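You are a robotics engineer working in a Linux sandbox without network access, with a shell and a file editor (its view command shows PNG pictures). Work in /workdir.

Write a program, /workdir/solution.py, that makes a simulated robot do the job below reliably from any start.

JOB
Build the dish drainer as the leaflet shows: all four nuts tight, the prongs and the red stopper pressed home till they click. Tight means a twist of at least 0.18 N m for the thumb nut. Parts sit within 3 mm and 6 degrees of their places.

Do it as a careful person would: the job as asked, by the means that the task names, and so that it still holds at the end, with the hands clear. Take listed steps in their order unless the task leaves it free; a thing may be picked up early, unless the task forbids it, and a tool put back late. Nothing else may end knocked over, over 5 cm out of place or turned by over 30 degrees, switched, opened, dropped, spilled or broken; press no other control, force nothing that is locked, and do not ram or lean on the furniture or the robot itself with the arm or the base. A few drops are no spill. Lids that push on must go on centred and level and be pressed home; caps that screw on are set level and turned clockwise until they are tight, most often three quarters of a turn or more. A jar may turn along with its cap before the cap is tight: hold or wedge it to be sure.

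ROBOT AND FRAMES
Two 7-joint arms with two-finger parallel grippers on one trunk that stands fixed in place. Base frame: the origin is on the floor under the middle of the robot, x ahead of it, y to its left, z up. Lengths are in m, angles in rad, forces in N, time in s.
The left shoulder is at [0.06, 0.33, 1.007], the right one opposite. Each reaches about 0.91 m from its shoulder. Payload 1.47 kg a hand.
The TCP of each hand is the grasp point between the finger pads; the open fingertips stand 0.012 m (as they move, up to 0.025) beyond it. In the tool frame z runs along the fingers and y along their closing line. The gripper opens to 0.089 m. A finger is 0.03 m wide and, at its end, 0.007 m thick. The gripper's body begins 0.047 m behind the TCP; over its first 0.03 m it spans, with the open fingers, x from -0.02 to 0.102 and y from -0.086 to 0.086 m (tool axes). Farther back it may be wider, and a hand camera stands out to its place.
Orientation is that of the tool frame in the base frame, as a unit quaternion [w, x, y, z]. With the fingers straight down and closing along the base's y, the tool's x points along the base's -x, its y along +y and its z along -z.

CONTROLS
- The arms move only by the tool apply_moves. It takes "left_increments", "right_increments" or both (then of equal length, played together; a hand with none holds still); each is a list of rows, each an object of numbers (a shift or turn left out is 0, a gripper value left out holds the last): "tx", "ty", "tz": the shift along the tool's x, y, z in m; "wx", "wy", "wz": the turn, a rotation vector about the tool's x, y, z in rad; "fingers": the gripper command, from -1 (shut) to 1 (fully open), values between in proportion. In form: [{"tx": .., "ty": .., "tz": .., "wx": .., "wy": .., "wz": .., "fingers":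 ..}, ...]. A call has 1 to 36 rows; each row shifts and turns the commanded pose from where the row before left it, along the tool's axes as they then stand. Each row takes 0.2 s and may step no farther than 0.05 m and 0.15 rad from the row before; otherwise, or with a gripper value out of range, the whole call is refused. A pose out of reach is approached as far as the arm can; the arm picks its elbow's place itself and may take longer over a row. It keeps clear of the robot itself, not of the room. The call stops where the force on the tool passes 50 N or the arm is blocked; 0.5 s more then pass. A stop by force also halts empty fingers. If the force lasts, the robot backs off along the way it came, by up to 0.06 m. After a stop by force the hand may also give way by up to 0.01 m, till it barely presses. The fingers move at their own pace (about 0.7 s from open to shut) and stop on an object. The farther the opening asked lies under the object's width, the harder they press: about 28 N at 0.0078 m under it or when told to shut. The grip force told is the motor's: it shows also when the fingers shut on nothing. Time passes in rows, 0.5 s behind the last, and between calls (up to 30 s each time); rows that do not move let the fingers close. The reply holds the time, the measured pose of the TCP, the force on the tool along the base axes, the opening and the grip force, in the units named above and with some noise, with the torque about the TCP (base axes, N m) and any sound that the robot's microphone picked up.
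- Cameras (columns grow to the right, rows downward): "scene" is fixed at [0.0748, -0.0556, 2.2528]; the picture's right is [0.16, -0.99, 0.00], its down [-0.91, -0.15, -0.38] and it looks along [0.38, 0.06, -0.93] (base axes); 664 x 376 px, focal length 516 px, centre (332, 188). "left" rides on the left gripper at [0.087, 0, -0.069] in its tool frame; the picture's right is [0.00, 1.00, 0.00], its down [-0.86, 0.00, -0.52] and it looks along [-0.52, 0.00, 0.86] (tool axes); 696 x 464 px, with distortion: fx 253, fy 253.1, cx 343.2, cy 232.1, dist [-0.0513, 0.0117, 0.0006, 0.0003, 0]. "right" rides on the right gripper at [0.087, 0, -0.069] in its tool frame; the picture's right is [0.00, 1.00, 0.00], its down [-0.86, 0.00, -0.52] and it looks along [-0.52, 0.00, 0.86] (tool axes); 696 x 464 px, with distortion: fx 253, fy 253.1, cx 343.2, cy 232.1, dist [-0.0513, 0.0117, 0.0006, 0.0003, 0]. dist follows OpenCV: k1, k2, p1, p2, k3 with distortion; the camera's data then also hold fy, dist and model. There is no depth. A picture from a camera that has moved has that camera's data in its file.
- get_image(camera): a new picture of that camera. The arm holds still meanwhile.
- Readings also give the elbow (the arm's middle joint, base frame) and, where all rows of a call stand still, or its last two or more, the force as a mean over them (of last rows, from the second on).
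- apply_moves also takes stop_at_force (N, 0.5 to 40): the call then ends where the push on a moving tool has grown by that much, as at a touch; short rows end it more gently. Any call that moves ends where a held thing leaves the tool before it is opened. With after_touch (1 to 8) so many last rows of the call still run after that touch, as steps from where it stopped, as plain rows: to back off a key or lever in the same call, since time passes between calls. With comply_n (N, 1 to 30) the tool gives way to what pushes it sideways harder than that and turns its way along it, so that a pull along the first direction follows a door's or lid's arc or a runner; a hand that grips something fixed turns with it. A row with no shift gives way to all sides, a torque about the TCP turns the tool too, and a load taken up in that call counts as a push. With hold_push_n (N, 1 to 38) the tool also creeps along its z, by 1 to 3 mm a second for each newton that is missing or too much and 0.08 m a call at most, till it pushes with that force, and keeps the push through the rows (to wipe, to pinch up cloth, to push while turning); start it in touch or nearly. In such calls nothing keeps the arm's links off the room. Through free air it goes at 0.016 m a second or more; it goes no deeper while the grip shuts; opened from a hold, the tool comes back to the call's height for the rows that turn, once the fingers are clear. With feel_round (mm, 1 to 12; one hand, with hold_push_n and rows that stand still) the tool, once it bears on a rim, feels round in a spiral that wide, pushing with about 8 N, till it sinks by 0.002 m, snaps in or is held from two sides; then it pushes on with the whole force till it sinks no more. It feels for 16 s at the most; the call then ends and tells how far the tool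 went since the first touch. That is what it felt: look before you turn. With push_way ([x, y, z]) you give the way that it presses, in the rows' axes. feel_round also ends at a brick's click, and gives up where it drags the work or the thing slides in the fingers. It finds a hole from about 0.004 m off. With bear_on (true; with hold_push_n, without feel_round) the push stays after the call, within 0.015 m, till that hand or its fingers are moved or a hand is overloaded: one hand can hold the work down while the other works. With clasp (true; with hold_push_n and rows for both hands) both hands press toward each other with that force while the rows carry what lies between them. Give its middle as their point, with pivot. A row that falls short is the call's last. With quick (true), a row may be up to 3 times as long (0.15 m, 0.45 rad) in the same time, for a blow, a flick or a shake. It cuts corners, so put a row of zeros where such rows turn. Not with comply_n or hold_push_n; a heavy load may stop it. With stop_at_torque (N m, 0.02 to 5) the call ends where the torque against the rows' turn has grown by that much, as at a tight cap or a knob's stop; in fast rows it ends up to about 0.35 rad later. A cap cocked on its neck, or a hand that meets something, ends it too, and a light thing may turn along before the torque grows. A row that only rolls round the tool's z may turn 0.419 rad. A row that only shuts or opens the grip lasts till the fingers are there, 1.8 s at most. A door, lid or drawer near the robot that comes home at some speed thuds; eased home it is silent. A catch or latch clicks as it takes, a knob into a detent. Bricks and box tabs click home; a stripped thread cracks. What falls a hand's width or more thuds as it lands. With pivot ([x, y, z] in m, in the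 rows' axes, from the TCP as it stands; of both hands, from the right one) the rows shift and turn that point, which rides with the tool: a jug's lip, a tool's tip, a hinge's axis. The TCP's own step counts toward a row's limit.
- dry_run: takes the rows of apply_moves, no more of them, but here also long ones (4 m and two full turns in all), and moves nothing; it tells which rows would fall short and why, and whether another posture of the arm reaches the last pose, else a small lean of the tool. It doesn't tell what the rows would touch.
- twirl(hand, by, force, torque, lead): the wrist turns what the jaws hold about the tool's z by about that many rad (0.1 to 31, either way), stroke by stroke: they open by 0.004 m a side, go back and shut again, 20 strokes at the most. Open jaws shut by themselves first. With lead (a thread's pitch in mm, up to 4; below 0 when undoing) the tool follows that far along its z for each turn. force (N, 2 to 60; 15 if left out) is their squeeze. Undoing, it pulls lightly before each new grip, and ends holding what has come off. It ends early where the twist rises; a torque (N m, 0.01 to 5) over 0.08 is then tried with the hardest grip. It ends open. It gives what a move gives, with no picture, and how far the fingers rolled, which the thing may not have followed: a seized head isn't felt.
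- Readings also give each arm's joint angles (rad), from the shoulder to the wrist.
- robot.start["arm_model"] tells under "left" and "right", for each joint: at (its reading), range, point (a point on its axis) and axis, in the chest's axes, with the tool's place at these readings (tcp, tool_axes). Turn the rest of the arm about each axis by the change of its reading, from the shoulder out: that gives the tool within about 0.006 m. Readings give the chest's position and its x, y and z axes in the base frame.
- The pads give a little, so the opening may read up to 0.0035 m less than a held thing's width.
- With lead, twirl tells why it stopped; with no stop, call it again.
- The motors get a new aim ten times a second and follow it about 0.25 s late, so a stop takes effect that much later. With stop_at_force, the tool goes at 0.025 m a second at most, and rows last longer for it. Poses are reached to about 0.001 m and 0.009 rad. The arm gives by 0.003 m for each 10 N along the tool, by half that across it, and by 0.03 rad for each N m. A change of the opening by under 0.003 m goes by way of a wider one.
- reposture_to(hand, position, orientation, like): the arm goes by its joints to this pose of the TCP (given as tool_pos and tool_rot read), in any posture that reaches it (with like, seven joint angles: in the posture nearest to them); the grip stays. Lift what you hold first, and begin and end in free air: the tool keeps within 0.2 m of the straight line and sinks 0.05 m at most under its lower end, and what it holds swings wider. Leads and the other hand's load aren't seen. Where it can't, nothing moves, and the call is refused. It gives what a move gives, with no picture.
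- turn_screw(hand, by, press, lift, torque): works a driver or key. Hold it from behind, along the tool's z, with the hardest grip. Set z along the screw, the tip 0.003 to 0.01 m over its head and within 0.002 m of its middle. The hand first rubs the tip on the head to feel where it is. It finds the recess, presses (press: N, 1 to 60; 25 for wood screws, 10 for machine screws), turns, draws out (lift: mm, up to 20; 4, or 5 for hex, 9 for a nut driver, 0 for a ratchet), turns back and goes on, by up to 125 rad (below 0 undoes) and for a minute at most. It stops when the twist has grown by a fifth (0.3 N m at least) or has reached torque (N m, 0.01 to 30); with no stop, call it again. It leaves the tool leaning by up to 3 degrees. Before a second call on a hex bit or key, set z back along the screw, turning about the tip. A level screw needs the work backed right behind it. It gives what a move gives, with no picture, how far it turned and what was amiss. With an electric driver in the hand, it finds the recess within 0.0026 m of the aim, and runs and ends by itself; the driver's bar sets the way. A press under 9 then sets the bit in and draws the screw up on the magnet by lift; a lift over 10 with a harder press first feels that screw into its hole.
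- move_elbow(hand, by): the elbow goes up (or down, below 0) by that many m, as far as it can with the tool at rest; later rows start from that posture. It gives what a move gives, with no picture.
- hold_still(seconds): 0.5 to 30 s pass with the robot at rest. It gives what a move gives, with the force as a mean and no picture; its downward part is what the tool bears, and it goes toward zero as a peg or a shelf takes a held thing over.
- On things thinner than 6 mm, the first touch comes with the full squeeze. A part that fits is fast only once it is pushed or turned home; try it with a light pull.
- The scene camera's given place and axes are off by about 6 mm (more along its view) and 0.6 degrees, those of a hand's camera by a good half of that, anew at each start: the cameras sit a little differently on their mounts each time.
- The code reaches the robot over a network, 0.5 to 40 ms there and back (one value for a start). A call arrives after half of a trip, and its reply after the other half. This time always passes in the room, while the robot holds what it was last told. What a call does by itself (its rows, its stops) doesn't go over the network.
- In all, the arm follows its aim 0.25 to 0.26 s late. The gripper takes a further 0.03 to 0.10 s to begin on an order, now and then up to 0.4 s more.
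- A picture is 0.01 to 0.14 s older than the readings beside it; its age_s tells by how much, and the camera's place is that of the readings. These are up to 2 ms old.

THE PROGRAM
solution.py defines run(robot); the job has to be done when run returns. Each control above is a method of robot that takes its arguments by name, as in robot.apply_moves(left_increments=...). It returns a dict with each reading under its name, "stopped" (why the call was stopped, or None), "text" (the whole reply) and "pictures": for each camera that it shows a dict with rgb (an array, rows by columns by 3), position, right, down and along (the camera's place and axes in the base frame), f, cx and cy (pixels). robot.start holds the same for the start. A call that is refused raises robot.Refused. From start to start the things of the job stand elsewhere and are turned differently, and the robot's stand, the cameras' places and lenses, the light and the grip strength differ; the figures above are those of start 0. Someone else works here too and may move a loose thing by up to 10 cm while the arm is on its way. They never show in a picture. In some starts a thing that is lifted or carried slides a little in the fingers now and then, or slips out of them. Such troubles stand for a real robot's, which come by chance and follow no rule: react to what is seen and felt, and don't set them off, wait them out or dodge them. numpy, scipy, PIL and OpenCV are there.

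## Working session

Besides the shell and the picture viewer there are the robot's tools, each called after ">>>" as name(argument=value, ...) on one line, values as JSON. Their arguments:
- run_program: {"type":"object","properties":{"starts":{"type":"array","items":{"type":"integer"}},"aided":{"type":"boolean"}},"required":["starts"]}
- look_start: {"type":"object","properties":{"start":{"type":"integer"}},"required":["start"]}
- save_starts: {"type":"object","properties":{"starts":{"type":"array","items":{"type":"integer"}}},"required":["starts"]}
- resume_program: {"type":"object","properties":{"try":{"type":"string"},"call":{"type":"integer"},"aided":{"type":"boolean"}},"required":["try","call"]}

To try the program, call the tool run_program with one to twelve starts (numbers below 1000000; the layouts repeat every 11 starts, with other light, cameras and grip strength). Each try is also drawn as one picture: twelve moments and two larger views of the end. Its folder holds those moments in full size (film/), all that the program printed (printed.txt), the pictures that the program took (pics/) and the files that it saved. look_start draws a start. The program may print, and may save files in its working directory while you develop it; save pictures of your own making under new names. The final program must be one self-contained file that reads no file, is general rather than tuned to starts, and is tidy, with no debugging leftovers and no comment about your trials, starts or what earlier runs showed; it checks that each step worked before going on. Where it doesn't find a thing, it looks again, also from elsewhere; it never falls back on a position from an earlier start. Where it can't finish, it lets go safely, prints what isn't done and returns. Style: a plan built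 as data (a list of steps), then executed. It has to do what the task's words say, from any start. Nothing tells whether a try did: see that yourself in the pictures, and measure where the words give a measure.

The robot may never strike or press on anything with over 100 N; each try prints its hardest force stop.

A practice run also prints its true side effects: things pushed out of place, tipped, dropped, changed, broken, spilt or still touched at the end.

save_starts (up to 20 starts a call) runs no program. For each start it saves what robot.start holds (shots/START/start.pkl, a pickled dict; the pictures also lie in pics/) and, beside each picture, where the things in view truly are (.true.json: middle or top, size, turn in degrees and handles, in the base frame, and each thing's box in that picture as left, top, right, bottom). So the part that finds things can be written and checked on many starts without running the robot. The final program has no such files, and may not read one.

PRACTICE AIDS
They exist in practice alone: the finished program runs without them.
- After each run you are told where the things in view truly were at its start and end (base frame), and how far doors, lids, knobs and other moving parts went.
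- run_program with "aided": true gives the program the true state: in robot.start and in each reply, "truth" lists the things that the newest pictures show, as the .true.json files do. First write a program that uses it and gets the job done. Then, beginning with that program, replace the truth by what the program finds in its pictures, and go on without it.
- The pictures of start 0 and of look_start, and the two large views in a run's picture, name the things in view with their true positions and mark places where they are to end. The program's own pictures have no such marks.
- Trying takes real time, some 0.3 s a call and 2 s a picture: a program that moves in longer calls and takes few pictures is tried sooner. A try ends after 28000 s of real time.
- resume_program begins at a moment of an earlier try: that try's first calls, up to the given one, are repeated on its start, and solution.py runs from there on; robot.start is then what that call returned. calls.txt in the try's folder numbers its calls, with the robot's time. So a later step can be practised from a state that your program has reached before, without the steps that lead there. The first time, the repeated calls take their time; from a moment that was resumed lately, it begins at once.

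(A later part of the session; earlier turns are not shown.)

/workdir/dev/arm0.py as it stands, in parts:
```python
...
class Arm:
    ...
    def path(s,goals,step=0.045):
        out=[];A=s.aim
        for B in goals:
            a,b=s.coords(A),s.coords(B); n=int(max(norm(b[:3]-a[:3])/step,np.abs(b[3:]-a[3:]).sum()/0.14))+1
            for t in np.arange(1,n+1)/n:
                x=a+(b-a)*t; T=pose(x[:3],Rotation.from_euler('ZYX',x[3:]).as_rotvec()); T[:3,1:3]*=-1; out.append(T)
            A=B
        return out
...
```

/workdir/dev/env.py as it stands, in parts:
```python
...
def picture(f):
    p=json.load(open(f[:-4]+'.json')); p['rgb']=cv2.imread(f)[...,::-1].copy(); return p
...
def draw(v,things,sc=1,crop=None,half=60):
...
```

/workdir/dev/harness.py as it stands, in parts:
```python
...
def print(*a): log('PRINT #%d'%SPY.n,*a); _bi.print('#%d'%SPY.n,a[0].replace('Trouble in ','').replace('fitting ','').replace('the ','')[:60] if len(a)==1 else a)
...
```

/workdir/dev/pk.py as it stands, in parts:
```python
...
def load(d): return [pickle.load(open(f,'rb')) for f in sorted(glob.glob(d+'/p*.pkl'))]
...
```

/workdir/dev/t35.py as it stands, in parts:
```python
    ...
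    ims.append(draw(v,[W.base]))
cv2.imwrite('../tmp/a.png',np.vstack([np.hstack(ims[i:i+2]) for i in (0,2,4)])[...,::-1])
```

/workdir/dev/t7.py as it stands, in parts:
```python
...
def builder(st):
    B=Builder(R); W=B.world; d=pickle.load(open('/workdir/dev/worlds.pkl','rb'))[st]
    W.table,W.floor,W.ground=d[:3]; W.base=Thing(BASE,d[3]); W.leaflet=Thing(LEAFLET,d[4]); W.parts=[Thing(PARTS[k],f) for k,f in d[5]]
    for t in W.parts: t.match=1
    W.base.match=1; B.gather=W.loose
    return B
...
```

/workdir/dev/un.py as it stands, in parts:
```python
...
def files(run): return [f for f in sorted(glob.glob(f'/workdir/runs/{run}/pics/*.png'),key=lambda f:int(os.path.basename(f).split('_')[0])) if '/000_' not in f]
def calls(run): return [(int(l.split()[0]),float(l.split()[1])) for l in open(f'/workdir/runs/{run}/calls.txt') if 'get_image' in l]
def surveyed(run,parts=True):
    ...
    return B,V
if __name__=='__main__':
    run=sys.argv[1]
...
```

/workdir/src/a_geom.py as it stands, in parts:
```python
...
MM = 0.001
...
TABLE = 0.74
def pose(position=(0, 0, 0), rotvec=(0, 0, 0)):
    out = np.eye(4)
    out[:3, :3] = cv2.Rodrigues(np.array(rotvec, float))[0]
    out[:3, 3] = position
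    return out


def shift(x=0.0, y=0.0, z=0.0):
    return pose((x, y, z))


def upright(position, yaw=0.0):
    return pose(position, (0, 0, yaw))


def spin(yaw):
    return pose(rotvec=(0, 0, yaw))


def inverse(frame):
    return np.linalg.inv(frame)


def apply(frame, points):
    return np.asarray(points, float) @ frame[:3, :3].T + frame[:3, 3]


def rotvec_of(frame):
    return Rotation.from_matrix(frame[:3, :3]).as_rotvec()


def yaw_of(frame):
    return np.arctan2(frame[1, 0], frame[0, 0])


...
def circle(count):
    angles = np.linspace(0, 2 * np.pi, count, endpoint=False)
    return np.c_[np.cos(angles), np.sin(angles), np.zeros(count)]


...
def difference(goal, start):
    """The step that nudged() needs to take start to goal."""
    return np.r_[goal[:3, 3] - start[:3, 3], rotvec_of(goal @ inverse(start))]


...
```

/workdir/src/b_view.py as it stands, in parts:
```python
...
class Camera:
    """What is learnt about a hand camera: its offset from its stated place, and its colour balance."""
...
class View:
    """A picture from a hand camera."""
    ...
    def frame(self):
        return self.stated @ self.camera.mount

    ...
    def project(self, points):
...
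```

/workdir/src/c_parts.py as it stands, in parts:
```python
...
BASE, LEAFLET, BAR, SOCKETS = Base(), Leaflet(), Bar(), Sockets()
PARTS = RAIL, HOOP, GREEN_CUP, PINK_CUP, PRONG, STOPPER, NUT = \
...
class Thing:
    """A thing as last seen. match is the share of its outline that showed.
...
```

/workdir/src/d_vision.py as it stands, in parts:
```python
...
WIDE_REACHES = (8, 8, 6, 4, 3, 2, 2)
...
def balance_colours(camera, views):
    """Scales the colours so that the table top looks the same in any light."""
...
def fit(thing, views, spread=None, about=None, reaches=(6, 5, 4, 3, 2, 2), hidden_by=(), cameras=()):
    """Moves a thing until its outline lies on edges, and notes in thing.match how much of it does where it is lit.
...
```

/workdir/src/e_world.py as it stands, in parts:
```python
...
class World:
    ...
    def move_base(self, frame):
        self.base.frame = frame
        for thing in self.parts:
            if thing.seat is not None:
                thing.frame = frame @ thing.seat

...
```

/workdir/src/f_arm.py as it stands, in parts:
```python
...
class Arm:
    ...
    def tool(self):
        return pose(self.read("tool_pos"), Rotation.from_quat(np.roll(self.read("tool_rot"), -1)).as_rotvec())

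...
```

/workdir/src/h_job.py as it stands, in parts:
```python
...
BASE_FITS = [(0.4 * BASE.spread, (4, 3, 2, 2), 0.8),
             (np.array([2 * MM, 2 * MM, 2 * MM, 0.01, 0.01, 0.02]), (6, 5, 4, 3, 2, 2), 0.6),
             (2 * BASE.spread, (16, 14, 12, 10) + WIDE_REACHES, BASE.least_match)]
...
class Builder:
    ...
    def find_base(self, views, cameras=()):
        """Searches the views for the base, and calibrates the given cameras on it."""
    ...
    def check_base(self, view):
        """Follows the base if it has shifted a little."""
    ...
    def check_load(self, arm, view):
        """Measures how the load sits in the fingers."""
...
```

```bash
cd /workdir; cat src/a_geom.py src/b_view.py; sed -n 115,200p runs/029_start231/calls.txt | cut -c1-160; ls dev/x*.py; cat dev/env.py
```

```text
"""Builds the dish drainer in the leaflet's order: rails, nuts, hoops, stopper, cups, prongs."""
from collections import Counter, namedtuple
from contextlib import suppress
from functools import lru_cache
from itertools import product

import cv2
import numpy as np
from scipy.ndimage import map_coordinates
from scipy.spatial.transform import Rotation

# ---------------------------------------------------------------------------- geometry
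# A pose is a 4 x 4 matrix. Lengths are in m and angles in rad.

MM = 0.001
UP = np.array([0.0, 0.0, 1.0])
TABLE = 0.74


def pose(position=(0, 0, 0), rotvec=(0, 0, 0)):
    out = np.eye(4)
    out[:3, :3] = cv2.Rodrigues(np.array(rotvec, float))[0]
    out[:3, 3] = position
    return out


def shift(x=0.0, y=0.0, z=0.0):
    return pose((x, y, z))


def upright(position, yaw=0.0):
    return pose(position, (0, 0, yaw))


def spin(yaw):
    return pose(rotvec=(0, 0, yaw))


def inverse(frame):
    return np.linalg.inv(frame)


def apply(frame, points):
    return np.asarray(points, float) @ frame[:3, :3].T + frame[:3, 3]


def rotvec_of(frame):
    return Rotation.from_matrix(frame[:3, :3]).as_rotvec()


def yaw_of(frame):
    return np.arctan2(frame[1, 0], frame[0, 0])


def tilt_of(frame):
    return np.arccos(np.clip(frame[2, 2], -1, 1))


def wrap(angle):
    return (angle + np.pi) % (2 * np.pi) - np.pi


def norm(vectors):
    return np.linalg.norm(vectors, axis=-1)


def unit(vectors):
    return vectors / np.maximum(norm(vectors), 1e-12)[..., None]


def circle(count):
    angles = np.linspace(0, 2 * np.pi, count, endpoint=False)
    return np.c_[np.cos(angles), np.sin(angles), np.zeros(count)]


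def box(xs, ys, zs):
    return np.array([(x, y, z) for x in xs for y in ys for z in zs], float)


def nudged(frame, step):
    """The pose shifted by step[:3] and turned about its own origin by step[3:], along the base axes."""
    out = pose(rotvec=step[3:6]) @ frame
    out[:3, 3] = frame[:3, 3] + step[:3]
    return out


def difference(goal, start):
    """The step that nudged() needs to take start to goal."""
    return np.r_[goal[:3, 3] - start[:3, 3], rotvec_of(goal @ inverse(start))]


def tool_pose(position, yaw, lean=0.0):
    """Fingers down with the camera on the side yaw; lean swings the fingertips toward that side."""
    return upright(position, yaw) @ pose(rotvec=(0, -lean, 0)) @ pose(rotvec=(np.pi, 0, 0))


# ---------------------------------------------------------------------------- the gripper's shape

FULLY_OPEN = 88.7 * MM
FINGER_HALF_WIDTH = 15.5 * MM


def fingertip(opening):
    """How far the fingertips stand beyond the TCP: they swing on links 55 mm long."""
    return np.sqrt(0.055 ** 2 - (opening / 2 - 0.0089) ** 2) - 0.0297


def finger_blocks(opening):
    """The corners of the fingers and of their links, in tool axes."""
    inner, tip, wide = opening / 2, fingertip(opening), (-FINGER_HALF_WIDTH, FINGER_HALF_WIDTH)
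    end = box(wide, (inner, inner + 0.007), [tip])
    neck = box(wide, (inner, inner + 0.015), [tip - 0.008])
    root = box(wide, (inner, inner + 0.015), [tip - 0.037])
    knuckle = box(wide, (inner, inner + 0.036), [tip - 0.056])
    hinge = box(wide, (0.008, 0.075), [-0.06])
    faces = [end, neck, root, knuckle, hinge]
    return [np.vstack(pair) * [1, side, 1] for pair in zip(faces, faces[1:]) for side in (1, -1)]


# ---------------------------------------------------------------------------- pictures

CAMERA_IN_TOOL = np.array([[0, -0.8562, -0.5167, 0.0868],
                           [1, 0, 0, 0],
                           [0, -0.5167, 0.8562, -0.0693],
                           [0, 0, 0, 1]])
WOOD = np.array([150.0, 105.0, 65.0], np.float32)


class Camera:
    """What is learnt about a hand camera: its offset from its stated place, and its colour balance."""

    def __init__(self):
        self.mount = np.eye(4)
        self.balance = np.ones(3, np.float32)


class View:
    """A picture from a hand camera."""

    def __init__(self, picture, camera, opening):
        self.raw = np.asarray(picture["rgb"])
        self.height, self.width = self.raw.shape[:2]
        axes = np.c_[picture["right"], picture["down"], picture["along"]]
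        self.stated = pose(picture["position"], Rotation.from_matrix(axes).as_rotvec())
        self.lens = np.array([[picture["f"], 0, picture["cx"] - 0.5],
                              [0, picture.get("fy", picture["f"]), picture["cy"] - 0.5],
                              [0, 0, 1.0]])
        self.distortion = np.array(picture.get("dist", np.zeros(5)), float)
        self.camera, self.opening = camera, opening

    @property
    def rgb(self):
        return self.raw * self.camera.balance

    @property
    def frame(self):
        return self.stated @ self.camera.mount

    @property
    def eye(self):
        return self.frame[:3, 3]

    @property
    def tool(self):
        return self.stated @ inverse(CAMERA_IN_TOOL)

    def project(self, points):
        local = apply(inverse(self.frame), points)
        depth = np.maximum(local[..., 2], 1e-3)
        x, y = local[..., 0] / depth, local[..., 1] / depth
        r2 = np.minimum(x * x + y * y, 5.0)
        k1, k2, p1, p2, k3 = self.distortion
        gain = 1 + r2 * (k1 + r2 * (k2 + r2 * k3)) + np.clip(2 * (p1 * y + p2 * x), -0.01, 0.01)
        return np.stack([(x * gain + p2 * r2) * self.lens[0, 0] + self.lens[0, 2],
                         (y * gain + p1 * r2) * self.lens[1, 1] + self.lens[1, 2]], -1)

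    def clear(self, things=(), margin=4):
        """A mask of the pixels that neither the gripper nor any of these things cover."""
        mask = np.pad(np.ones((self.height - 4, self.width - 4), np.uint8), 2)
        mask[int(self.project(apply(self.tool, [0.033, 0, -0.047]))[1]):] = 0
        pieces = [apply(self.tool, block) for block in finger_blocks(self.opening)]
        for piece in pieces + [piece for thing in things for piece in thing.pieces]:
            if ((piece - self.eye) @ self.frame[:3, 2]).min() > 5 * MM:
                hull = cv2.convexHull(self.project(piece).round().astype(np.int32))
                cv2.fillConvexPoly(mask, hull, 0)
                cv2.polylines(mask, [hull], True, 0, 2 * margin)
        return mask


class Grid:
    """Square cells over the table; a map on it has x along its columns and y along its rows."""

    def __init__(self, low, high, cell):
        self.low, self.cell = np.array(low[:2], float), cell
        self.size = 4 * np.ceil((np.array(high[:2]) - self.low) / (4 * cell)).astype(int)
        self.shape = tuple(self.size[::-1])

    def cells(self, points):
        return np.rint((np.asarray(points)[..., :2] - self.low) / self.cell).astype(np.int32)

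    def points(self, cells, z):
        flat = self.low + self.cell * np.asarray(cells, float)
        return np.concatenate([flat, np.full(flat.shape[:-1] + (1,), z)], -1)

    def read(self, layer, points):
        cells = np.clip(self.cells(points), 0, self.size - 1)
        return layer[cells[..., 1], cells[..., 0]]

    def overhead(self, view, image, z):
        """The image laid flat on the plane at height z; it is zero where the view doesn't show that plane."""
        points = self.points(np.dstack(np.meshgrid(*(np.arange(1.5, count, 4) for count in self.size))), z)
        pixels = cv2.resize(view.project(points).astype(np.float32), None, fx=4, fy=4)
        return cv2.remap(image, np.clip(pixels, -9, 9999), None, cv2.INTER_LINEAR)


def sample(image, pixels, order=1):
    return map_coordinates(image, [pixels[..., 1], pixels[..., 0]], order=order)


def hull_outline(view, pieces, spacing=2.5):
    """Points on the outline of a union of convex point sets, and their outward directions in the picture."""
    hulls = []
    for piece in pieces:
        pixels = view.project(piece)
        order = cv2.convexHull(pixels.astype(np.float32), returnPoints=False)[:, 0]
        along = np.roll(pixels[order], -1, 0) - pixels[order]
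        hulls.append((piece[order], pixels[order], norm(along), unit(along)[:, ::-1] * [1, -1]))
    points, outward = [], []
    for index, (corners, _, lengths, normals) in enumerate(hulls):
        ends = np.cumsum(lengths)
        stations = np.linspace(0, ends[-1], int(np.clip(ends[-1] / spacing, 1, 200)), endpoint=False)
        side = np.searchsorted(ends, stations)
        rest = ((ends[side] - stations) / np.maximum(lengths[side], 1e-9))[:, None]
        spots = corners[side] * rest + np.roll(corners, -1, 0)[side] * (1 - rest)
        probes = view.project(spots) + 1.5 * normals[side]
        keep = np.ones(len(spots), bool)
        for other, (_, pixels, _, others) in enumerate(hulls):
            if other != index:
                keep &= (probes @ others.T - (pixels * others).sum(1)).max(1) > 0
        points.append(spots[keep])
        outward.append(normals[side][keep])
    return np.vstack(points), np.vstack(outward)


def edge_outline(view, points, tangents, normals):
    """The same for given edges, each with its direction and its outward side in space."""
    pixels = view.project(points)
    across = unit(view.project(points + 1e-4 * tangents) - pixels)[:, ::-1] * [1, -1]
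    side = np.sign(((view.project(points + 1e-4 * normals) - pixels) * across).sum(1))
    return points, across * side[:, None]


def find_edges(image, clear, pixels, outward, reach):
    """For each outline point: how far out (px) the image falls most steeply, how steeply, and whether it shows."""
    offsets = np.arange(-reach - 1.5, reach + 1.6, 0.5)
    probes = pixels[:, None] + offsets[:, None] * outward[:, None]
    profile, shown = sample(image, probes), sample(clear, probes, 0) > 0
    shown, offsets = shown[:, :-4] & shown[:, 4:], offsets[2:-2]
    fall = (profile[:, :-4] - profile[:, 4:]) * shown
    peak = (fall[:, 1:-1] >= fall[:, :-2]) & (fall[:, 1:-1] >= fall[:, 2:]) & shown[:, :-2] & shown[:, 2:]
    best = 1 + np.argmax(fall[:, 1:-1] * peak * (1 - 0.5 * (offsets[1:-1] / reach) ** 2), 1)
    rows = np.arange(len(best))
    before, here, after = fall[rows, best - 1], fall[rows, best], fall[rows, best + 1]
    found = offsets[best] + 0.25 * np.clip((after - before) / np.maximum(2 * here - before - after, 1e-6), -1, 1)
    return found, np.where(peak[rows, best - 1], here, 0), shown[:, len(offsets) // 2]


115 185.8 s apply_moves
116 188.7 s apply_moves
117 190.0 s apply_moves
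118 191.4 s apply_moves
119 191.4 s get_image
120 192.4 s apply_moves
121 194.4 s apply_moves
122 195.6 s reposture_to
123 197.5 s apply_moves
124 198.8 s reposture_to
125 198.8 s get_image
126 203.2 s apply_moves
127 203.2 s get_image
128 203.9 s apply_moves
129 205.5 s apply_moves
130 206.4 s apply_moves
131 209.1 s apply_moves
132 210.4 s apply_moves
133 211.9 s apply_moves
134 213.8 s apply_moves
135 213.9 s get_image
136 216.9 s apply_moves
137 216.9 s get_image
138 217.7 s apply_moves
139 218.4 s apply_moves
140 219.1 s apply_moves
141 220.6 s apply_moves
142 221.9 s apply_moves
143 221.9 s get_image
144 222.7 s apply_moves
145 223.4 s apply_moves
146 224.1 s apply_moves
147 226.3 s apply_moves
148 226.3 s get_image
149 227.5 s apply_moves
150 228.9 s apply_moves
151 230.1 s apply_moves
152 231.2 s apply_moves
153 232.4 s apply_moves
154 233.5 s apply_moves
155 234.7 s apply_moves
156 235.6 s apply_moves
157 236.7 s apply_moves
158 238.8 s apply_moves
159 240.9 s apply_moves
160 243.0 s apply_moves
161 244.9 s apply_moves
162 246.8 s apply_moves
163 246.8 s get_image
164 248.8 s apply_moves
165 250.8 s apply_moves
166 250.8 s get_image
167 252.6 s apply_moves
168 254.5 s apply_moves
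169 254.5 s get_image
170 256.1 s apply_moves
171 258.0 s apply_moves
172 258.0 s get_image
173 260.3 s apply_moves
174 262.2 s apply_moves
175 262.2 s get_image
176 263.2 s apply_moves
177 265.1 s apply_moves
178 267.0 s apply_moves
179 267.0 s get_image
180 268.0 s apply_moves
181 269.9 s apply_moves
182 270.9 s reposture_to
183 272.8 s apply_moves
184 272.8 s get_image
185 273.8 s apply_moves
186 275.7 s apply_moves
187 277.6 s apply_moves
188 278.7 s reposture_to
189 278.7 s get_image
190 288.5 s apply_moves
191 290.4 s apply_moves
192 292.3 s apply_moves
193 294.4 s apply_moves
194 294.4 s get_image
195 296.9 s apply_moves
196 296.9 s get_image
197 297.8 s apply_moves
198 299.9 s apply_moves
199 301.1 s apply_moves
200 302.2 s apply_moves
dev/x1.py
dev/x2.py
dev/x3.py
dev/x4.py
dev/x5.py
import glob,json,os,sys,time,pickle
sys.path.insert(0,'/workdir/dev')
from pk import mont
for _f in sorted(glob.glob('/workdir/src/*.py')): exec(compile(open(_f).read(),_f,'exec'))
np.set_printoptions(precision=2,suppress=True,linewidth=200)
def picture(f):
    p=json.load(open(f[:-4]+'.json')); p['rgb']=cv2.imread(f)[...,::-1].copy(); return p
def survey_views(st,cams=None):
    if cams is None:
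        cams={}
        for h in('left','right'):
            c=Camera(); c.mount,c.balance=pickle.load(open('/workdir/dev/cal9.pkl','rb'))[st,h]; cams[h]=c
    return {h:[View(picture(f),cams[h],0.0887) for f in sorted(glob.glob(f'/workdir/runs/009_start{st}/pics/*_{h}.png'))[1:]] for h in cams}
def draw(v,things,sc=1,crop=None,half=60):
    m=cv2.resize(np.clip(v.rgb*1.25,0,255).astype(np.uint8),None,fx=sc,fy=sc,interpolation=cv2.INTER_CUBIC)
    for t in things:
        for ch,P,N in t.kind.outlines(v,t.frame):
            uv=v.project(P); f,s,ok=find_edges(v.rgb@np.float32(ch),v.clear(),uv,N,2)
            for (a,b),g,o in zip((uv+.5)*sc-.5,(s>6)&(abs(f)<1),ok):
                if o: cv2.circle(m,(int(round(a)),int(round(b))),int(sc>=2),(0,255,0) if g else (255,0,255),-1)
    if crop is not None:
        c=v.project(np.array(crop))*sc; m=cv2.getRectSubPix(m,(int(2*half*sc),)*2,(float(round(c[0]))+.5,float(round(c[1]))+.5))
    return m
import lay
def true_base(st):
    t=[t for t in lay.things(st%11) if t['name']=='drainer base'][0]; return upright([*t['centre'][:2],TABLE],np.radians(t['yaw']))
def run_views(run,n=8):
    cams={h:Camera() for h in('left','right')}
    fs=[f for f in sorted(glob.glob(f'/workdir/runs/{run}/pics/*.png'),key=lambda f:int(os.path.basename(f).split('_')[0])) if 'scene' not in f and '/000_' not in f][:n]
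    vs=[View(picture(f),cams['left' if 'left' in f else 'right'],0.0887) for f in fs]
    for c in cams.values(): balance_colours(c,[v for v in vs[:8] if v.camera is c])
    return vs,list(cams.values())
def builder(st=0):
    class R: start=pickle.load(open(f'/workdir/shots/{st%11}/start.pkl','rb'))
    return Builder(R)
import re
@lru_cache(None)
def logpics(run):
    ns=[int(m.group(1)) for m in re.finditer(r'#(\d+) pic',open(f'/workdir/runs/{run}/log.txt').read())]
    fs=[f for f in sorted(glob.glob(f'/workdir/runs/{run}/pics/*.png'),key=lambda f:int(os.path.basename(f).split('_')[0])) if '/000_' not in f]
    if len(fs)>len(ns): fs=fs[-len(ns):]
    return dict(zip(ns,fs))
def state(run,n):
    fs=sorted(glob.glob(f'/workdir/runs/{run}/s[0-9]*.pkl'))
    S=pickle.load(open(([f for f in fs if int(f[-8:-4])<=n] or fs[:1])[-1],'rb'))
    if S['maps'] is None: S['maps']=pickle.load(open(fs[0],'rb'))['maps']
    return S
def logview(run,n):
    f=logpics(run)[n]; S=state(run,n); side='left' if 'left' in f else 'right'
    c=Camera(); c.mount,c.balance=S['cams'][side=='right']
    w=88.7
    for m in re.finditer(r'#(\d+) %s \w+ .* w ([\d.]+) '%side[0],open(f'/workdir/runs/{run}/log.txt').read()):
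        if int(m.group(1))<n: w=float(m.group(2))
    return View(picture(f),c,w/1000)
def world(run,n):
    S=state(run,n); W=World(); W.table,W.floor,W.ground=S['maps']; W.base=Thing(BASE,S['base']); W.leaflet=Thing(LEAFLET,S['leaflet'])
    for k,f,seat,m in S['parts']:
        t=Thing(PARTS[k],f); t.match=m; t.seat=seat; W.parts.append(t)
    return W
def nums(s): return np.array([float(x) for x in re.findall(r'-?\d+\.?\d*',s)])
def inhands(run,name):
    L=open(f'/workdir/runs/{run}/log.txt').read().split('\n'); out=[]
    for i,l in enumerate(L):
        if l.startswith('  inhand '+name):
            n=int(re.search(r'#(\d+) pic',' '.join(L[i-6:i][::-1])).group(1)); v=logview(run,n); k=[p for p in PARTS if p.name==name][0]
            e=nums(l); p=nums(L[i-1])[-3:]*MM
            out.append((n,v,p+v.tool[:3,:3]@e[:3]*MM,e[3],p))
    return out
```

```bash
cd /workdir; python - <<'E'
import json,glob
f=glob.glob('shots/0/pics/*scene*.true.json')[0]
d=json.load(open(f))
for t in (d if isinstance(d,list) else d.get('things',d))[:4]: print(t)
E
cat dev/x5.py; ls runs/*/log.txt | wc -l; grep -n -A28 "^> insert" runs/028_start220/log.txt | head -70 | cut -c1-230
```

```text
{'name': 'drainer base', 'centre': [0.584, -0.036, 0.764], 'size': [0.34, 0.24, 0.049], 'yaw': -177.0, 'tilt': 0, 'foot_top_z': [0.74, 0.789], 'box': [303, 168, 391, 281]}
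{'name': 'beech rail', 'centre': [0.595, 0.25, 0.752], 'size': [0.25, 0.022, 0.016], 'yaw': 0.0, 'tilt': 0, 'foot_top_z': [0.744, 0.76], 'box': [251, 168, 269, 245]}
{'name': 'beech rail', 'centre': [0.595, 0.305, 0.752], 'size': [0.25, 0.022, 0.016], 'yaw': 0.0, 'tilt': 0, 'foot_top_z': [0.744, 0.76], 'box': [227, 165, 252, 242]}
{'name': 'plate hoop', 'centre': [0.67, -0.217, 0.791], 'size': [0.005, 0.117, 0.088], 'yaw': -90.0, 'tilt': 4, 'foot_top_z': [0.747, 0.835], 'box': [408, 180, 415, 222]}

# ---- experiment: slides only
_oor=out_of_reach; EXTRA=[0]
def out_of_reach(arms,base,seats): return _oor(arms,shift(x=EXTRA[0])@base,seats)
def _run(robot):
    B=Builder(robot); B.survey()
    def do(f,*a):
        for _ in range(3):
            try: B.recover(); return f(*a)
            except Trouble as t: print(str(t))
    for n,e in enumerate((0,0.048,0,0.005,0.015,0.048)):
        if n==2:
            for s in SEATS[RAIL]: do(B.fit_part,RAIL,s)
        for x,a in ((e,(SEATS[RAIL]+SEATS[NUT],0.45)),(0,(SEATS[HOOP],BASE.stance))):
            EXTRA[0]=x; B.stalls=0; do(B.slide_base,*a); log('SLID',e,B.world.base.position*1000,[(t['centre'],t['yaw'],t['tilt']) for t in SPY.truth if 'base' in t['name']])
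90
278:> insert
279-   #214 l apply 4 t 336.4 [590.7 306.4 894.8] F [0.6, -1.1, -1.1] Tz -0.02 w 22.0 27.8 j [ 0.   0.  -0.   0.1]   
280-   #215 l apply 5 t 337.9 [600.8 139.8 893.3] F [-0.3, 0.3, -1.2] Tz -0.03 w 22.0 28.0 j [ 0.3  0.1 -0.1  0.5]   
281-   #216 l apply 7 t 340.0 [ 613.5 -111.   894.3] F [0.3, 0.6, 0.3] Tz -0.02 w 22.0 28.1 j [ 0.6  0.1 -0.2  0.9]   
282-   #217 pic left
283-  fit check_load rail m0.98 [-0.4 -0.4  0.5  1.6 -2.6 -3.2] [ 617.3 -110.4  863.5]
284-  inhand rail err(tool) [ 0.7  0.6 -0.4] tilt 0 est 0.1
285-  fit check_base base m0.92 [-1.  -0.4  0.   0.   0.  -0. ] [579.  -32.2 740. ]
286-   #218 l apply 7 t 343.2 [ 614.9 -110.2  830. ] F [-0.4, 1.2, -1.3] Tz 0.0 w 22.0 28.2 j [ 0.6  0.1 -0.2  0.9] {'stop_at_force': 8}  
287-   #219 pic left
288-  fit check_load rail m1.00 [-0.3  0.1  2.1  0.6 -0.5 -1.3] [ 618.8 -109.7  797.1]
289-  inhand rail err(tool) [0.2 0.3 0.1] tilt 0 est 0.1
290-  fit check_base base m0.88 [0.2 0.1 0.  0.  0.  0.1] [579.2 -32.1 740. ]
291-   #220 l apply 1 t 344.0 [ 615.8 -112.1  829.9] F [-0.3, -0.3, -0.3] Tz 0.0 w 22.0 28.1 j [ 0.6  0.1 -0.2  0.9]   
292-   #221 l apply 1 t 344.7 [ 616.2 -113.2  827.8] F [-0.3, 0.0, -0.4] Tz -0.03 w 22.0 28.2 j [ 0.6  0.1 -0.2  0.9]   
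293-   #222 l apply 1 t 345.5 [ 616.1 -112.2  825.1] F [0.0, -0.7, -0.4] Tz 0.03 w 22.0 27.7 j [ 0.6  0.1 -0.2  0.9]   
294-   #223 l apply 24 t 350.0 [ 616.  -112.6  792.5] F [-0.3, 0.1, 0.2] Tz 0.03 w 22.0 28.0 j [ 0.6  0.1 -0.2  0.9] {'stop_at_force': 4} STOP stopped in row 20 (left hand): the force on the tool changed by as much as was asked; t
295-   #224 l apply 1 t 350.9 [ 616.1 -112.6  792.4] F [-0.2, 0.7, -0.4] Tz 0.02 w 32.5 0.1 j [ 0.6  0.1 -0.2  0.9]   
296-   #225 l apply 4 t 352.2 [ 615.4 -113.2  892.9] F [1.0, -0.2, 0.3] Tz 0.02 w 32.5 0.0 j [ 0.6  0.1 -0.2  0.8]   
297-   #226 pic left
298-> look_around
299-  fit check_base base m0.95 [-0.3  0.   0.   0.   0.  -0.5] [578.9 -32.1 740. ]
300-  seated rail True m0.77 [-0.5  0.5  0.2 -4.8  8.3 -5.2]
301-  truth [(' rail', [-37, 82, 28], 179, 0)]
302-> recover
303-> pick_up ('rail', 'left', array([594.9, 251.3, 744. ]), 'cost 1.0 lean 0.00')
304-   #227 l apply 4 t 353.9 [608.5   9.4 891.6] F [0.0, -0.3, -0.8] Tz -0.02 w 42.5 0.1 j [ 0.4  0.1 -0.2  0.7]   
305-   #228 l apply 7 t 355.9 [596.  252.3 891.3] F [-0.1, 1.1, 0.6] Tz 0.0 w 42.5 0.1 j [ 0.1  0.1 -0.   0.2]   
306-   #229 pic left
--
315:> insert
316-   #236 l apply 4 t 367.6 [594.  250.6 895.5] F [-0.2, 0.2, -0.8] Tz 0.01 w 22.5 27.9 j [ 0.1  0.1 -0.   0.2]   
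317-   #237 l apply 7 t 369.7 [613.4  -2.1 891.1] F [0.9, 0.4, -1.1] Tz -0.03 w 22.5 28.2 j [ 0.4  0.1 -0.1  0.7]   
318-   #238 pic left
319-  fit check_load rail m1.00 [-0.7 -0.1  0.6 -0.  -1.6  0.8] [612.5  -2.1 863. ]
320-  inhand rail err(tool) [ 0.5 -0.  -1. ] tilt 0 est 0.1
321-  fit check_base base m0.89 [-0.1 -0.   0.   0.   0.  -1.9] [578.8 -32.1 740. ]
322-   #239 l apply 7 t 372.9 [615.4  -1.5 826.2] F [0.6, 0.1, -0.6] Tz 0.01 w 22.5 27.9 j [ 0.4  0.1 -0.1  0.7] {'stop_at_force': 8}  
323-   #240 pic left
324-  fit check_load rail m0.99 [ 0.4  0.1 -0.3 -0.   0.4 -0.2] [614.9  -1.6 798.4]
325-  inhand rail err(tool) [ 1.1  0.5 -0.6] tilt 0 est 0.1
326-  fit check_base base m0.95 [-0.4 -0.   0.   0.   0.  -0.2] [578.4 -32.1 740. ]
327-   #241 l apply 1 t 373.7 [613.4  -3.  826.4] F [-0.2, 0.9, -0.7] Tz 0.02 w 22.5 27.9 j [ 0.4  0.1 -0.1  0.7]   
328-   #242 l apply 1 t 374.4 [612.9  -1.8 821.7] F [0.3, 0.1, -0.4] Tz -0.01 w 22.5 27.9 j [ 0.4  0.1 -0.1  0.7]   
329-   #243 l apply 1 t 375.2 [612.8  -2.1 819.9] F [1.3, 0.6, -1.0] Tz -0.01 w 22.5 27.9 j [ 0.5  0.1 -0.1  0.7]   
330-   #244 l apply 24 t 379.7 [614.1  -2.5 787.5] F [0.5, -0.1, 0.9] Tz -0.02 w 22.5 27.6 j [ 0.5  0.1 -0.1  0.7] {'stop_at_force': 4} STOP stopped in row 20 (left hand): the force on the tool changed by as much as was asked; the
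331-   #245 l apply 1 t 380.6 [614.   -2.5 787.4] F [-0.7, 0.2, 0.2] Tz 0.01 w 32.4 0.0 j [ 0.5  0.1 -0.1  0.7]   
332-   #246 l apply 4 t 382.1 [613.4  -2.4 888.6] F [0.6, -0.7, -0.3] Tz -0.02 w 32.4 0.1 j [ 0.5  0.1 -0.1  0.7]   
333-   #247 pic left
334-> look_around
335-  fit check_base base m0.89 [0.6 0.  0.  0.  0.  0.5] [579.  -32.1 740. ]
336-  seated rail True m0.84 [-0.2  0.4  0.2 -1.8  5.9  6. ]
337-  truth [(' rail', [-37, -28, 28], 181, 0)]
338-> recover
339-   #248 l apply 7 t 385.0 [509.6   8.8 890.2] F [0.1, -0.1, -0.2] Tz 0.01 w 21.9 0.0 j [ 0.6  0.  -0.   1.5]   
340-   #249 l apply 7 t 386.9 [406.3  18.6 890.7] F [0.0, 0.2, 0.8] Tz -0.03 w 21.9 0.0 j [ 0.7  0.  -0.   2.4]   
341-   #250 pic left
342-  fit check_base base m0.88 [ 0.4 -0.2  0.   0.   0.   0.6] [579.3 -32.2 740. ]
343-   #251 l apply 10 t 391.3 [406.5  18.6 797.2] F [-1.0, 0.3, 0.6] Tz -0.01 w 21.9 0.0 j [ 0.7  0.  -0.   2.4] {'stop_at_force': 8}  
```

```bash
cd /workdir/dev; python un.py 029_start231 22 36; cat > t36.py <<'E'
from un import *
B,V=surveyed('029_start231'); W=B.world
W.move_base(shift(x=-.052)@W.base.frame)
V[25].opening=.022
B.check_base(V[25])
rails=[t for t in W.parts if t.kind is RAIL]
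v=V[27]; rail=min(rails,key=lambda t:abs((inverse(t.frame)@v.tool)[1,3]))
ims=[]
class A:
    def holds(s,k): return True
a=A()
B.load=rail
t=v.tool.copy(); t[2,3]=0.744+0.003+0.0253; B.hold=inverse(t)@rail.frame
for i in (28,29,30,31):
    v=V[i]; v.opening=.022; a.tool=v.tool
    B.check_load(a,v); B.check_load(a,v); B.check_base(v)
    print(i,'hold',B.hold[:3,3]*1000,'rail in base',(inverse(W.base.frame)@rail.frame)[:3,3]*1000,Rotation.from_matrix((inverse(W.base.frame)@rail.frame)[:3,:3]).as_euler('xyz')*1000)
    m=draw(v,[W.base,rail],2)
    for s in BASE.studs:
        for z in (BASE.stud_top,):
            for p in v.project(apply(W.base.frame,circle(12)*3*MM+(*s,z))): cv2.circle(m,tuple(((p+.5)*2-.5).round().astype(int).tolist()),1,(255,0,0),-1)
    ims.append(m)
cv2.imwrite('../tmp/a.png',ims[2][...,::-1]); cv2.imwrite('../tmp/b.png',ims[3][...,::-1])
pickle.dump(dict(maps=(W.table,W.floor,W.ground),base=W.base.frame,leaflet=W.leaflet.frame,parts=[(PARTS.index(t.kind),t.frame,t.seat,t.match) for t in W.parts],cams=[(x.camera.mount,x.camera.balance) for x in B.arms],busy=None,hold=B.hold,load=W.parts.index(rail)),open('../runs/029_start231/s0148.pkl','wb'))
E
time python t36.py
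```

```text
22 (100, 132.0) l [586 -45 888]
23 (105, 137.7) l [550 -47 903]
24 (112, 178.8) l [412  17 889]
25 (119, 191.4) l [358  17 890]
26 (125, 198.8) l [590 308 890]
27 (127, 203.2) l [591 306 793]
28 (135, 213.9) l [ 569 -110  895]
29 (137, 216.9) l [ 568 -110  833]
30 (143, 221.9) l [ 569 -111  833]
31 (148, 226.3) l [ 570 -110  812]
32 (163, 246.8) r [ 580 -127  965]
33 (166, 250.8) r [ 502 -202  935]
34 (169, 254.5) r [ 532 -106  964]
35 (172, 258.0) r [535 -35 949]
28 hold [-1.01 -0.06 31.9 ] rail in base [-35.65  81.92 124.1 ] [  -4.63    4.59 3131.95]
29 hold [-1.15 -0.06 32.02] rail in base [-34.75  80.86  60.69] [  -4.54    3.55 3138.48]
30 hold [-1.15 -0.05 32.  ] rail in base [-35.21  81.59  60.26] [   4.93    0.44 3135.66]
31 hold [-1.59 -0.07 31.28] rail in base [-36.2   80.9   40.26] [  -3.33   69.03 3132.95]
real	0m46.990s
user	0m54.496s
sys	0m5.309s
```

View /workdir/tmp/a.png

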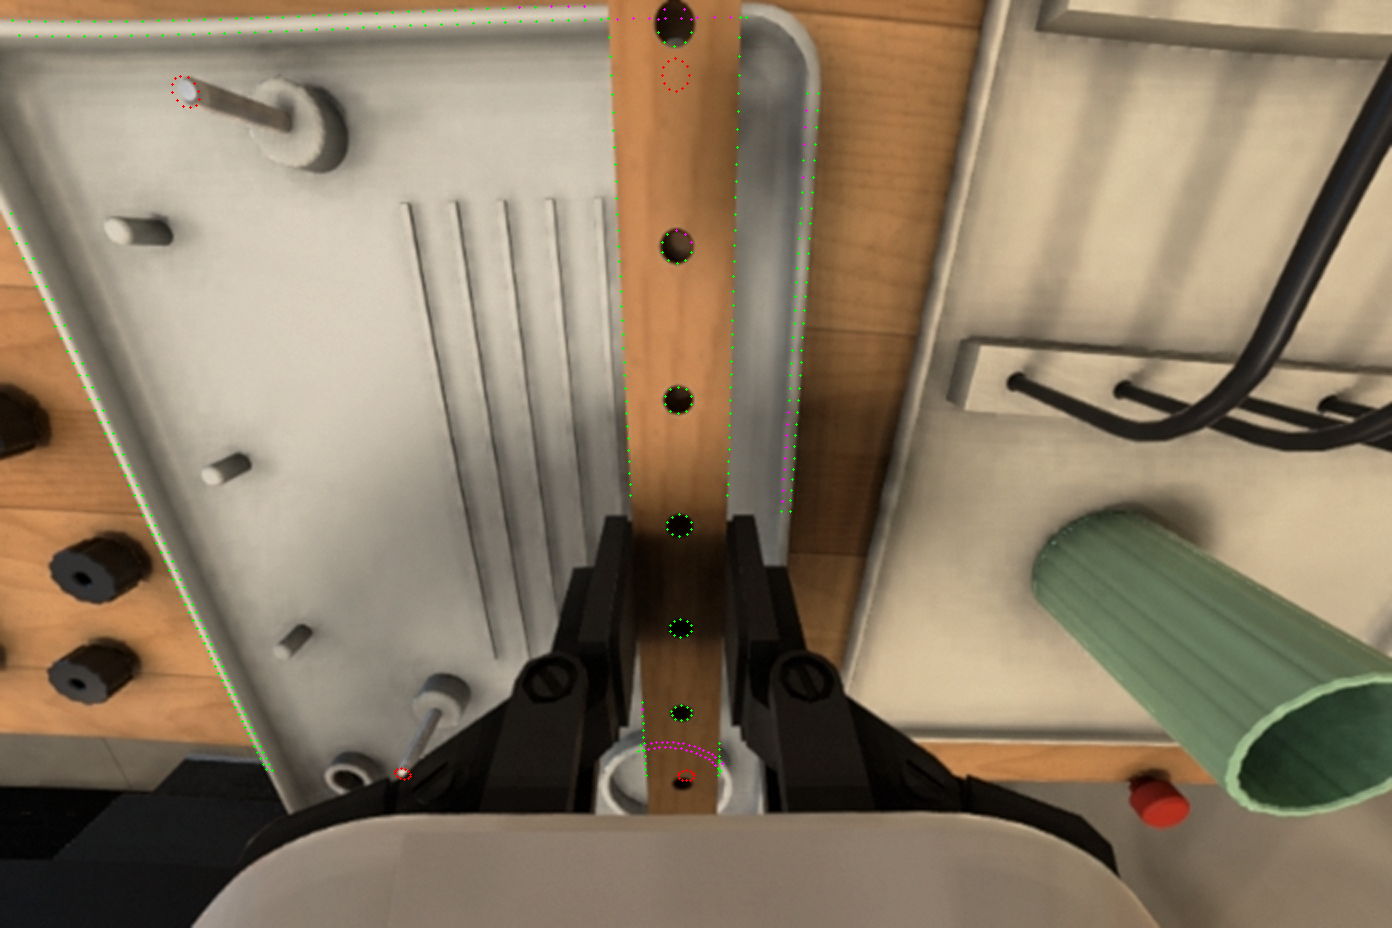

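View /workdir/tmp/b.png

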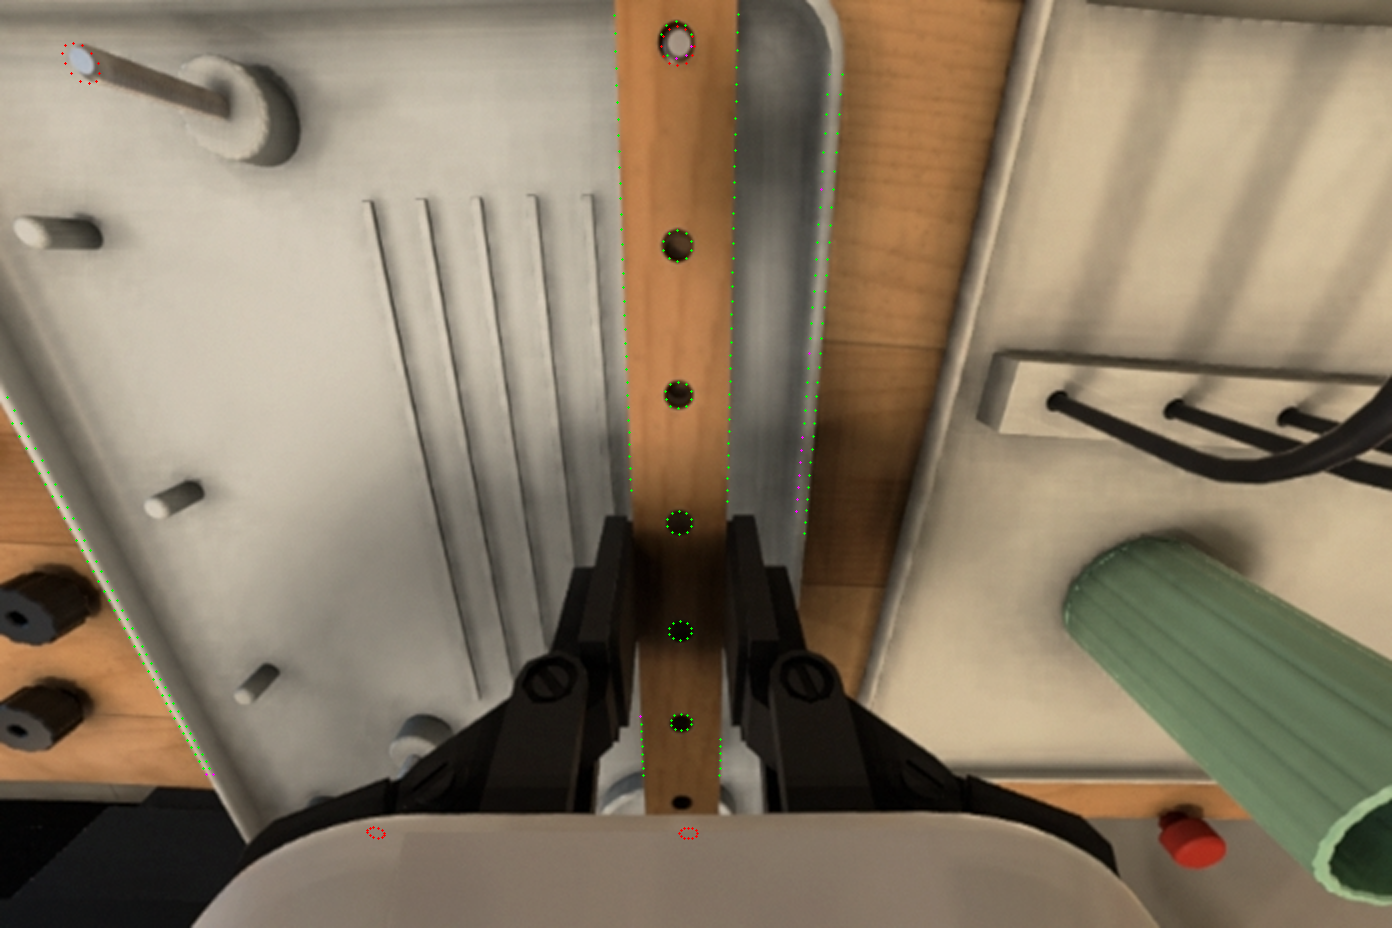

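```bash
cd /workdir/dev; cat > t37.py <<'E'
from un import *
run='029_start231'
S=pickle.load(open(f'../runs/{run}/s0148.pkl','rb'))
cams=[Camera(),Camera()]
for c,(m,b) in zip(cams,S['cams']): c.mount,c.balance=m,b
V=[View(picture(f),cams['right' in f],0.022) for f in files(run)[:40]]
print([difference(c.mount,pose())*1000 for c in cams])
for i in (25,26,28,29,30,31):
    v=V[i]; hid=[Thing(RAIL,v.tool@S['hold'])] if i>27 else []
    out=[]
    for sp,re,en in BASE_FITS[:2]:
        b=Thing(BASE,S['base'])
        for _ in range(3): fit(b,[v],sp,None,re,hid)
        out.append('%s %s m%.2f studs %s'%(b.position*1000,rotvec_of(b.frame@spin(np.pi))*1000,b.match,(apply(b.frame,np.c_[BASE.studs[:2],[.049]*2])[:,:2]*1000).ravel()))
    print(i,'tool',v.tool[:3,3]*1000,round(yaw_of(v.tool)*1000,1)); print('   '+'\n   '.join(out))
b=fit(Thing(BASE,S['base']),[V[i] for i in (25,26,28)]); print(b.position*1000,rotvec_of(b.frame@spin(np.pi))*1000)
for v in V[32:]: v.opening=.0887
b=fit(Thing(BASE,S['base']),V[32:],reaches=(16,12)+WIDE_REACHES); print(b.position*1000,rotvec_of(b.frame@spin(np.pi))*1000,b.match)
print(apply(V[31].tool@S['hold'],[(110*MM,0,0),(-110*MM,0,0)])*1000)
E
python t37.py
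```

```text
[array([ 1.1 ,  1.44, -6.31,  5.01,  3.7 ,  3.44]), array([-5.76,  1.98, -1.55,  3.8 ,  3.57,  4.62])]
25 tool [358.2   17.38 890.13] 1625.2
   [531.15 -30.65 740.68] [ 1.3   2.27 71.83] m0.78 studs [ 682.77 -102.02  463.34 -117.81]
   [531.51 -31.22 739.23] [ 0.91 -0.09 72.59] m0.89 studs [ 683.07 -102.47  463.64 -118.42]
26 tool [590.24 307.63 889.78] 3.1
   [532.25 -31.99 740.68] [ 1.31  2.27 70.31] m0.90 studs [ 683.77 -103.59  464.31 -119.05]
   [531.77 -33.05 739.99] [-1.6   1.39 70.06] m0.93 studs [ 683.22 -104.54  463.76 -119.94]
28 tool [ 569.2  -110.22  894.97] 58.9
   [531.41 -32.01 740.68] [ 1.3   2.27 73.29] m0.96 studs [ 683.14 -103.16  463.73 -119.27]
   [531.52 -31.75 740.2 ] [ 2.13  2.64 73.04] m0.98 studs [ 683.24 -102.97  463.83 -119.03]
29 tool [ 568.37 -110.14  833.03] 68.0
   [531.16 -31.8  740.68] [ 1.3   2.27 72.82] m0.96 studs [ 682.85 -103.01  463.44 -119.02]
   [531.19 -31.86 740.66] [ 2.01  2.68 73.27] m0.96 studs [ 682.93 -103.05  463.53 -119.15]
30 tool [ 568.9  -111.21  832.56] 63.3
   [531.29 -31.87 740.68] [ 1.3   2.27 72.69] m0.94 studs [ 682.97 -103.11  463.55 -119.09]
   [531.28 -31.75 740.61] [ 0.88  2.   72.09] m0.95 studs [ 682.91 -103.06  463.48 -118.9 ]
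31 tool [ 570.27 -110.11  811.92] 63.0
   [531.38 -31.75 740.68] [ 1.3   2.27 71.41] m0.91 studs [ 682.98 -103.19  463.54 -118.88]
   [531.32 -31.98 741.3 ] [-3.01  4.11 74.77] m0.92 studs [ 683.24 -102.69  463.85 -119.13]
[531.44 -31.6  740.68] [ 1.31  2.27 70.43]
[529.48 -32.26 740.68] [ 1.31  2.26 67.53] 0.8881846520820539
[[ 682.78 -103.01  772.91]
 [ 463.77 -116.82  788.58]]
```

```bash
cd /workdir/dev; cat >> t37.py <<'E'
print('level sequence')
for y0 in (0.066,0.072,0.076):
    b=Thing(BASE,upright((.5314,-.0316,TABLE),np.pi+y0))
    for i in (25,28,29,30,31):
        v=V[i]; hid=[Thing(RAIL,v.tool@S['hold'])] if i>27 else []
        sp,re,en=BASE_FITS[0]; fit(b,[v],sp,None,re,hid)
        print(i,b.position*1000,rotvec_of(b.frame@spin(np.pi))*1000,round(b.match,2))
E
python t37.py | sed -n '/level seq/,$p'; grep -n "def bears" -A8 ../src/e_world.py
```

```text
level sequence
25 [531.32 -31.   740.  ] [ 0.    0.   72.31] 0.81
28 [531.45 -31.45 740.  ] [ 0.    0.   71.35] 0.99
29 [531.18 -30.89 740.  ] [ 0.  0. 69.] 0.91
30 [531.28 -30.93 740.  ] [ 0.    0.   68.94] 0.92
31 [531.27 -30.7  740.  ] [ 0.    0.   62.91] 0.9
25 [531.32 -31.   740.  ] [ 0.    0.   72.39] 0.81
28 [531.45 -31.45 740.  ] [ 0.    0.   71.35] 0.99
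29 [531.18 -30.89 740.  ] [ 0.  0. 69.] 0.91
30 [531.28 -30.93 740.  ] [ 0.    0.   68.94] 0.92
31 [531.27 -30.7  740.  ] [ 0.    0.   62.91] 0.9
25 [531.32 -30.99 740.  ] [ 0.    0.   72.45] 0.82
28 [531.45 -31.45 740.  ] [ 0.    0.   71.35] 0.99
29 [531.18 -30.89 740.  ] [ 0.  0. 69.] 0.91
30 [531.28 -30.93 740.  ] [ 0.    0.   68.94] 0.92
31 [531.27 -30.7  740.  ] [ 0.    0.   62.91] 0.9
69:    def bears(self, base, share=BASE.stance):
70-        """Whether this share of a base at this pose, reckoned from its middle, is on the table."""
71-        return self.grid.read(self.table, apply(base, share * BASE.edges[0])).all()
72-
73-    def behind_leaflet(self, point):
74-        x, y, _ = apply(inverse(self.leaflet.frame), point)
75-        return x > 0 and abs(y) < LEAFLET.half_width
76-
77-    def paint(self, layer, points, value):
```

```bash
cd /workdir/dev; nproc; cat > t38.py <<'E'
from un import *
from multiprocessing import Pool
cv2.setNumThreads(1)
def cal(run):
    f=f'/workdir/tmp/cal_{run}.pkl'
    if not os.path.exists(f):
        B=builder(int(run.split('start')[1])); W=B.world; cams=[a.camera for a in B.arms]
        V=[View(picture(g),cams['right' in g],0.0887) for g in files(run)[:24]]
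        for c in cams: balance_colours(c,[v for v in V[:8] if v.camera is c])
        B.find_base(V[:8],cams)
        ts=[c[1] for c in calls(run)][:26]; n=int(np.argmax(np.diff(ts)[12:]))+13
        fit(W.base,V[:n],reaches=WIDE_REACHES,cameras=cams)
        pickle.dump((W.base.frame,[(c.mount,c.balance) for c in cams],n),open(f,'wb'))
    base,cs,n=pickle.load(open(f,'rb')); cams=[Camera(),Camera()]
    for c,(m,b) in zip(cams,cs): c.mount,c.balance=m,b
    return base,cams,n
RUNS=[os.path.basename(r) for r in sorted(glob.glob('/workdir/runs/024_*')+glob.glob('/workdir/runs/029_*')+glob.glob('/workdir/runs/02[0-3]_*')) if os.path.exists(r+'/calls.txt') and len(files(os.path.basename(r)))>40]
def job(run):
    try: b,c,n=cal(run); return run,b[:3,3]*1000,yaw_of(b),n
    except Exception as e: return run,repr(e)
if __name__=='__main__':
    with Pool(4) as p:
        for r in p.imap(job,RUNS): print(*r)
E
time python t38.py
```

```text
2
020_start132 [584.11 -35.49 740.  ] -3.089490204753268 24
020_start194 [448.33  62.12 740.  ] -1.5489891806979892 24
020_start195 [593.15  52.63 740.  ] -1.5516100750110755 24
020_start199 [698.86 -97.35 740.  ] -1.5529706573141564 24
020_start201 [484.12  -1.76 740.  ] 0.1052994372452466 24
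020_start202 [681.69  20.95 740.  ] -1.5729557660902154 24
020_start203 [562.24  59.5  740.  ] -1.5241505338585266 24
020_start204 [635.23 -38.   740.  ] -1.5256808129230313 24
020_start207 [678.06  54.72 740.  ] -1.5097633569135587 24
020_start208 [647.55   0.41 740.  ] -1.5560170520060141 24
024_start200 [534.27  56.86 740.  ] -1.621130747634555 24
024_start209 [584.25 -36.   740.  ] -3.090819164268925 24
024_start210 [698.85 -97.43 740.  ] -1.5535421843084987 24
024_start211 [534.66  56.47 740.  ] -1.6232248557282396 24
024_start212 [484.58  -1.52 740.  ] 0.10720558179661727 24
024_start213 [681.75  20.32 740.  ] -1.5716345376700502 24
024_start214 [562.07  59.51 740.  ] -1.5227374224818542 24
024_start215 [635.35 -38.98 740.  ] -1.5261770090671234 24
024_start216 [448.32  62.45 740.  ] -1.5472380052513126 24
024_start217 [593.53  51.37 740.  ] -1.554377732656476 24
024_start218 [677.49  54.8  740.  ] -1.5105952723884035 24
024_start219 [647.39   0.62 740.  ] -1.5553467424022964 24
029_start221 [698.82 -97.12 740.  ] -1.551798416697871 24
029_start222 [534.32  56.58 740.  ] -1.62143861485944 24
029_start223 [484.81  -1.66 740.  ] 0.10596994071523864 24
029_start224 [682.62  21.3  740.  ] -1.5721261351438351 24
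029_start225 [562.19  59.01 740.  ] -1.5247926919790005 24
029_start226 [635.07 -37.6  740.  ] -1.524186290862353 24
029_start227 [448.33  62.37 740.  ] -1.5473013206907753 24
029_start228 [593.86  51.26 740.  ] -1.5523387886408386 24
029_start229 [678.01  54.86 740.  ] -1.512427031069873 24
029_start230 [647.12   0.09 740.  ] -1.556103023488285 24
029_start231 [583.73 -35.25 740.  ] -3.0893628553569035 24
029_start242 [584.4  -35.88 740.  ] -3.091257730127392 24
real	0m34.294s
user	1m5.166s
sys	0m2.349s
```

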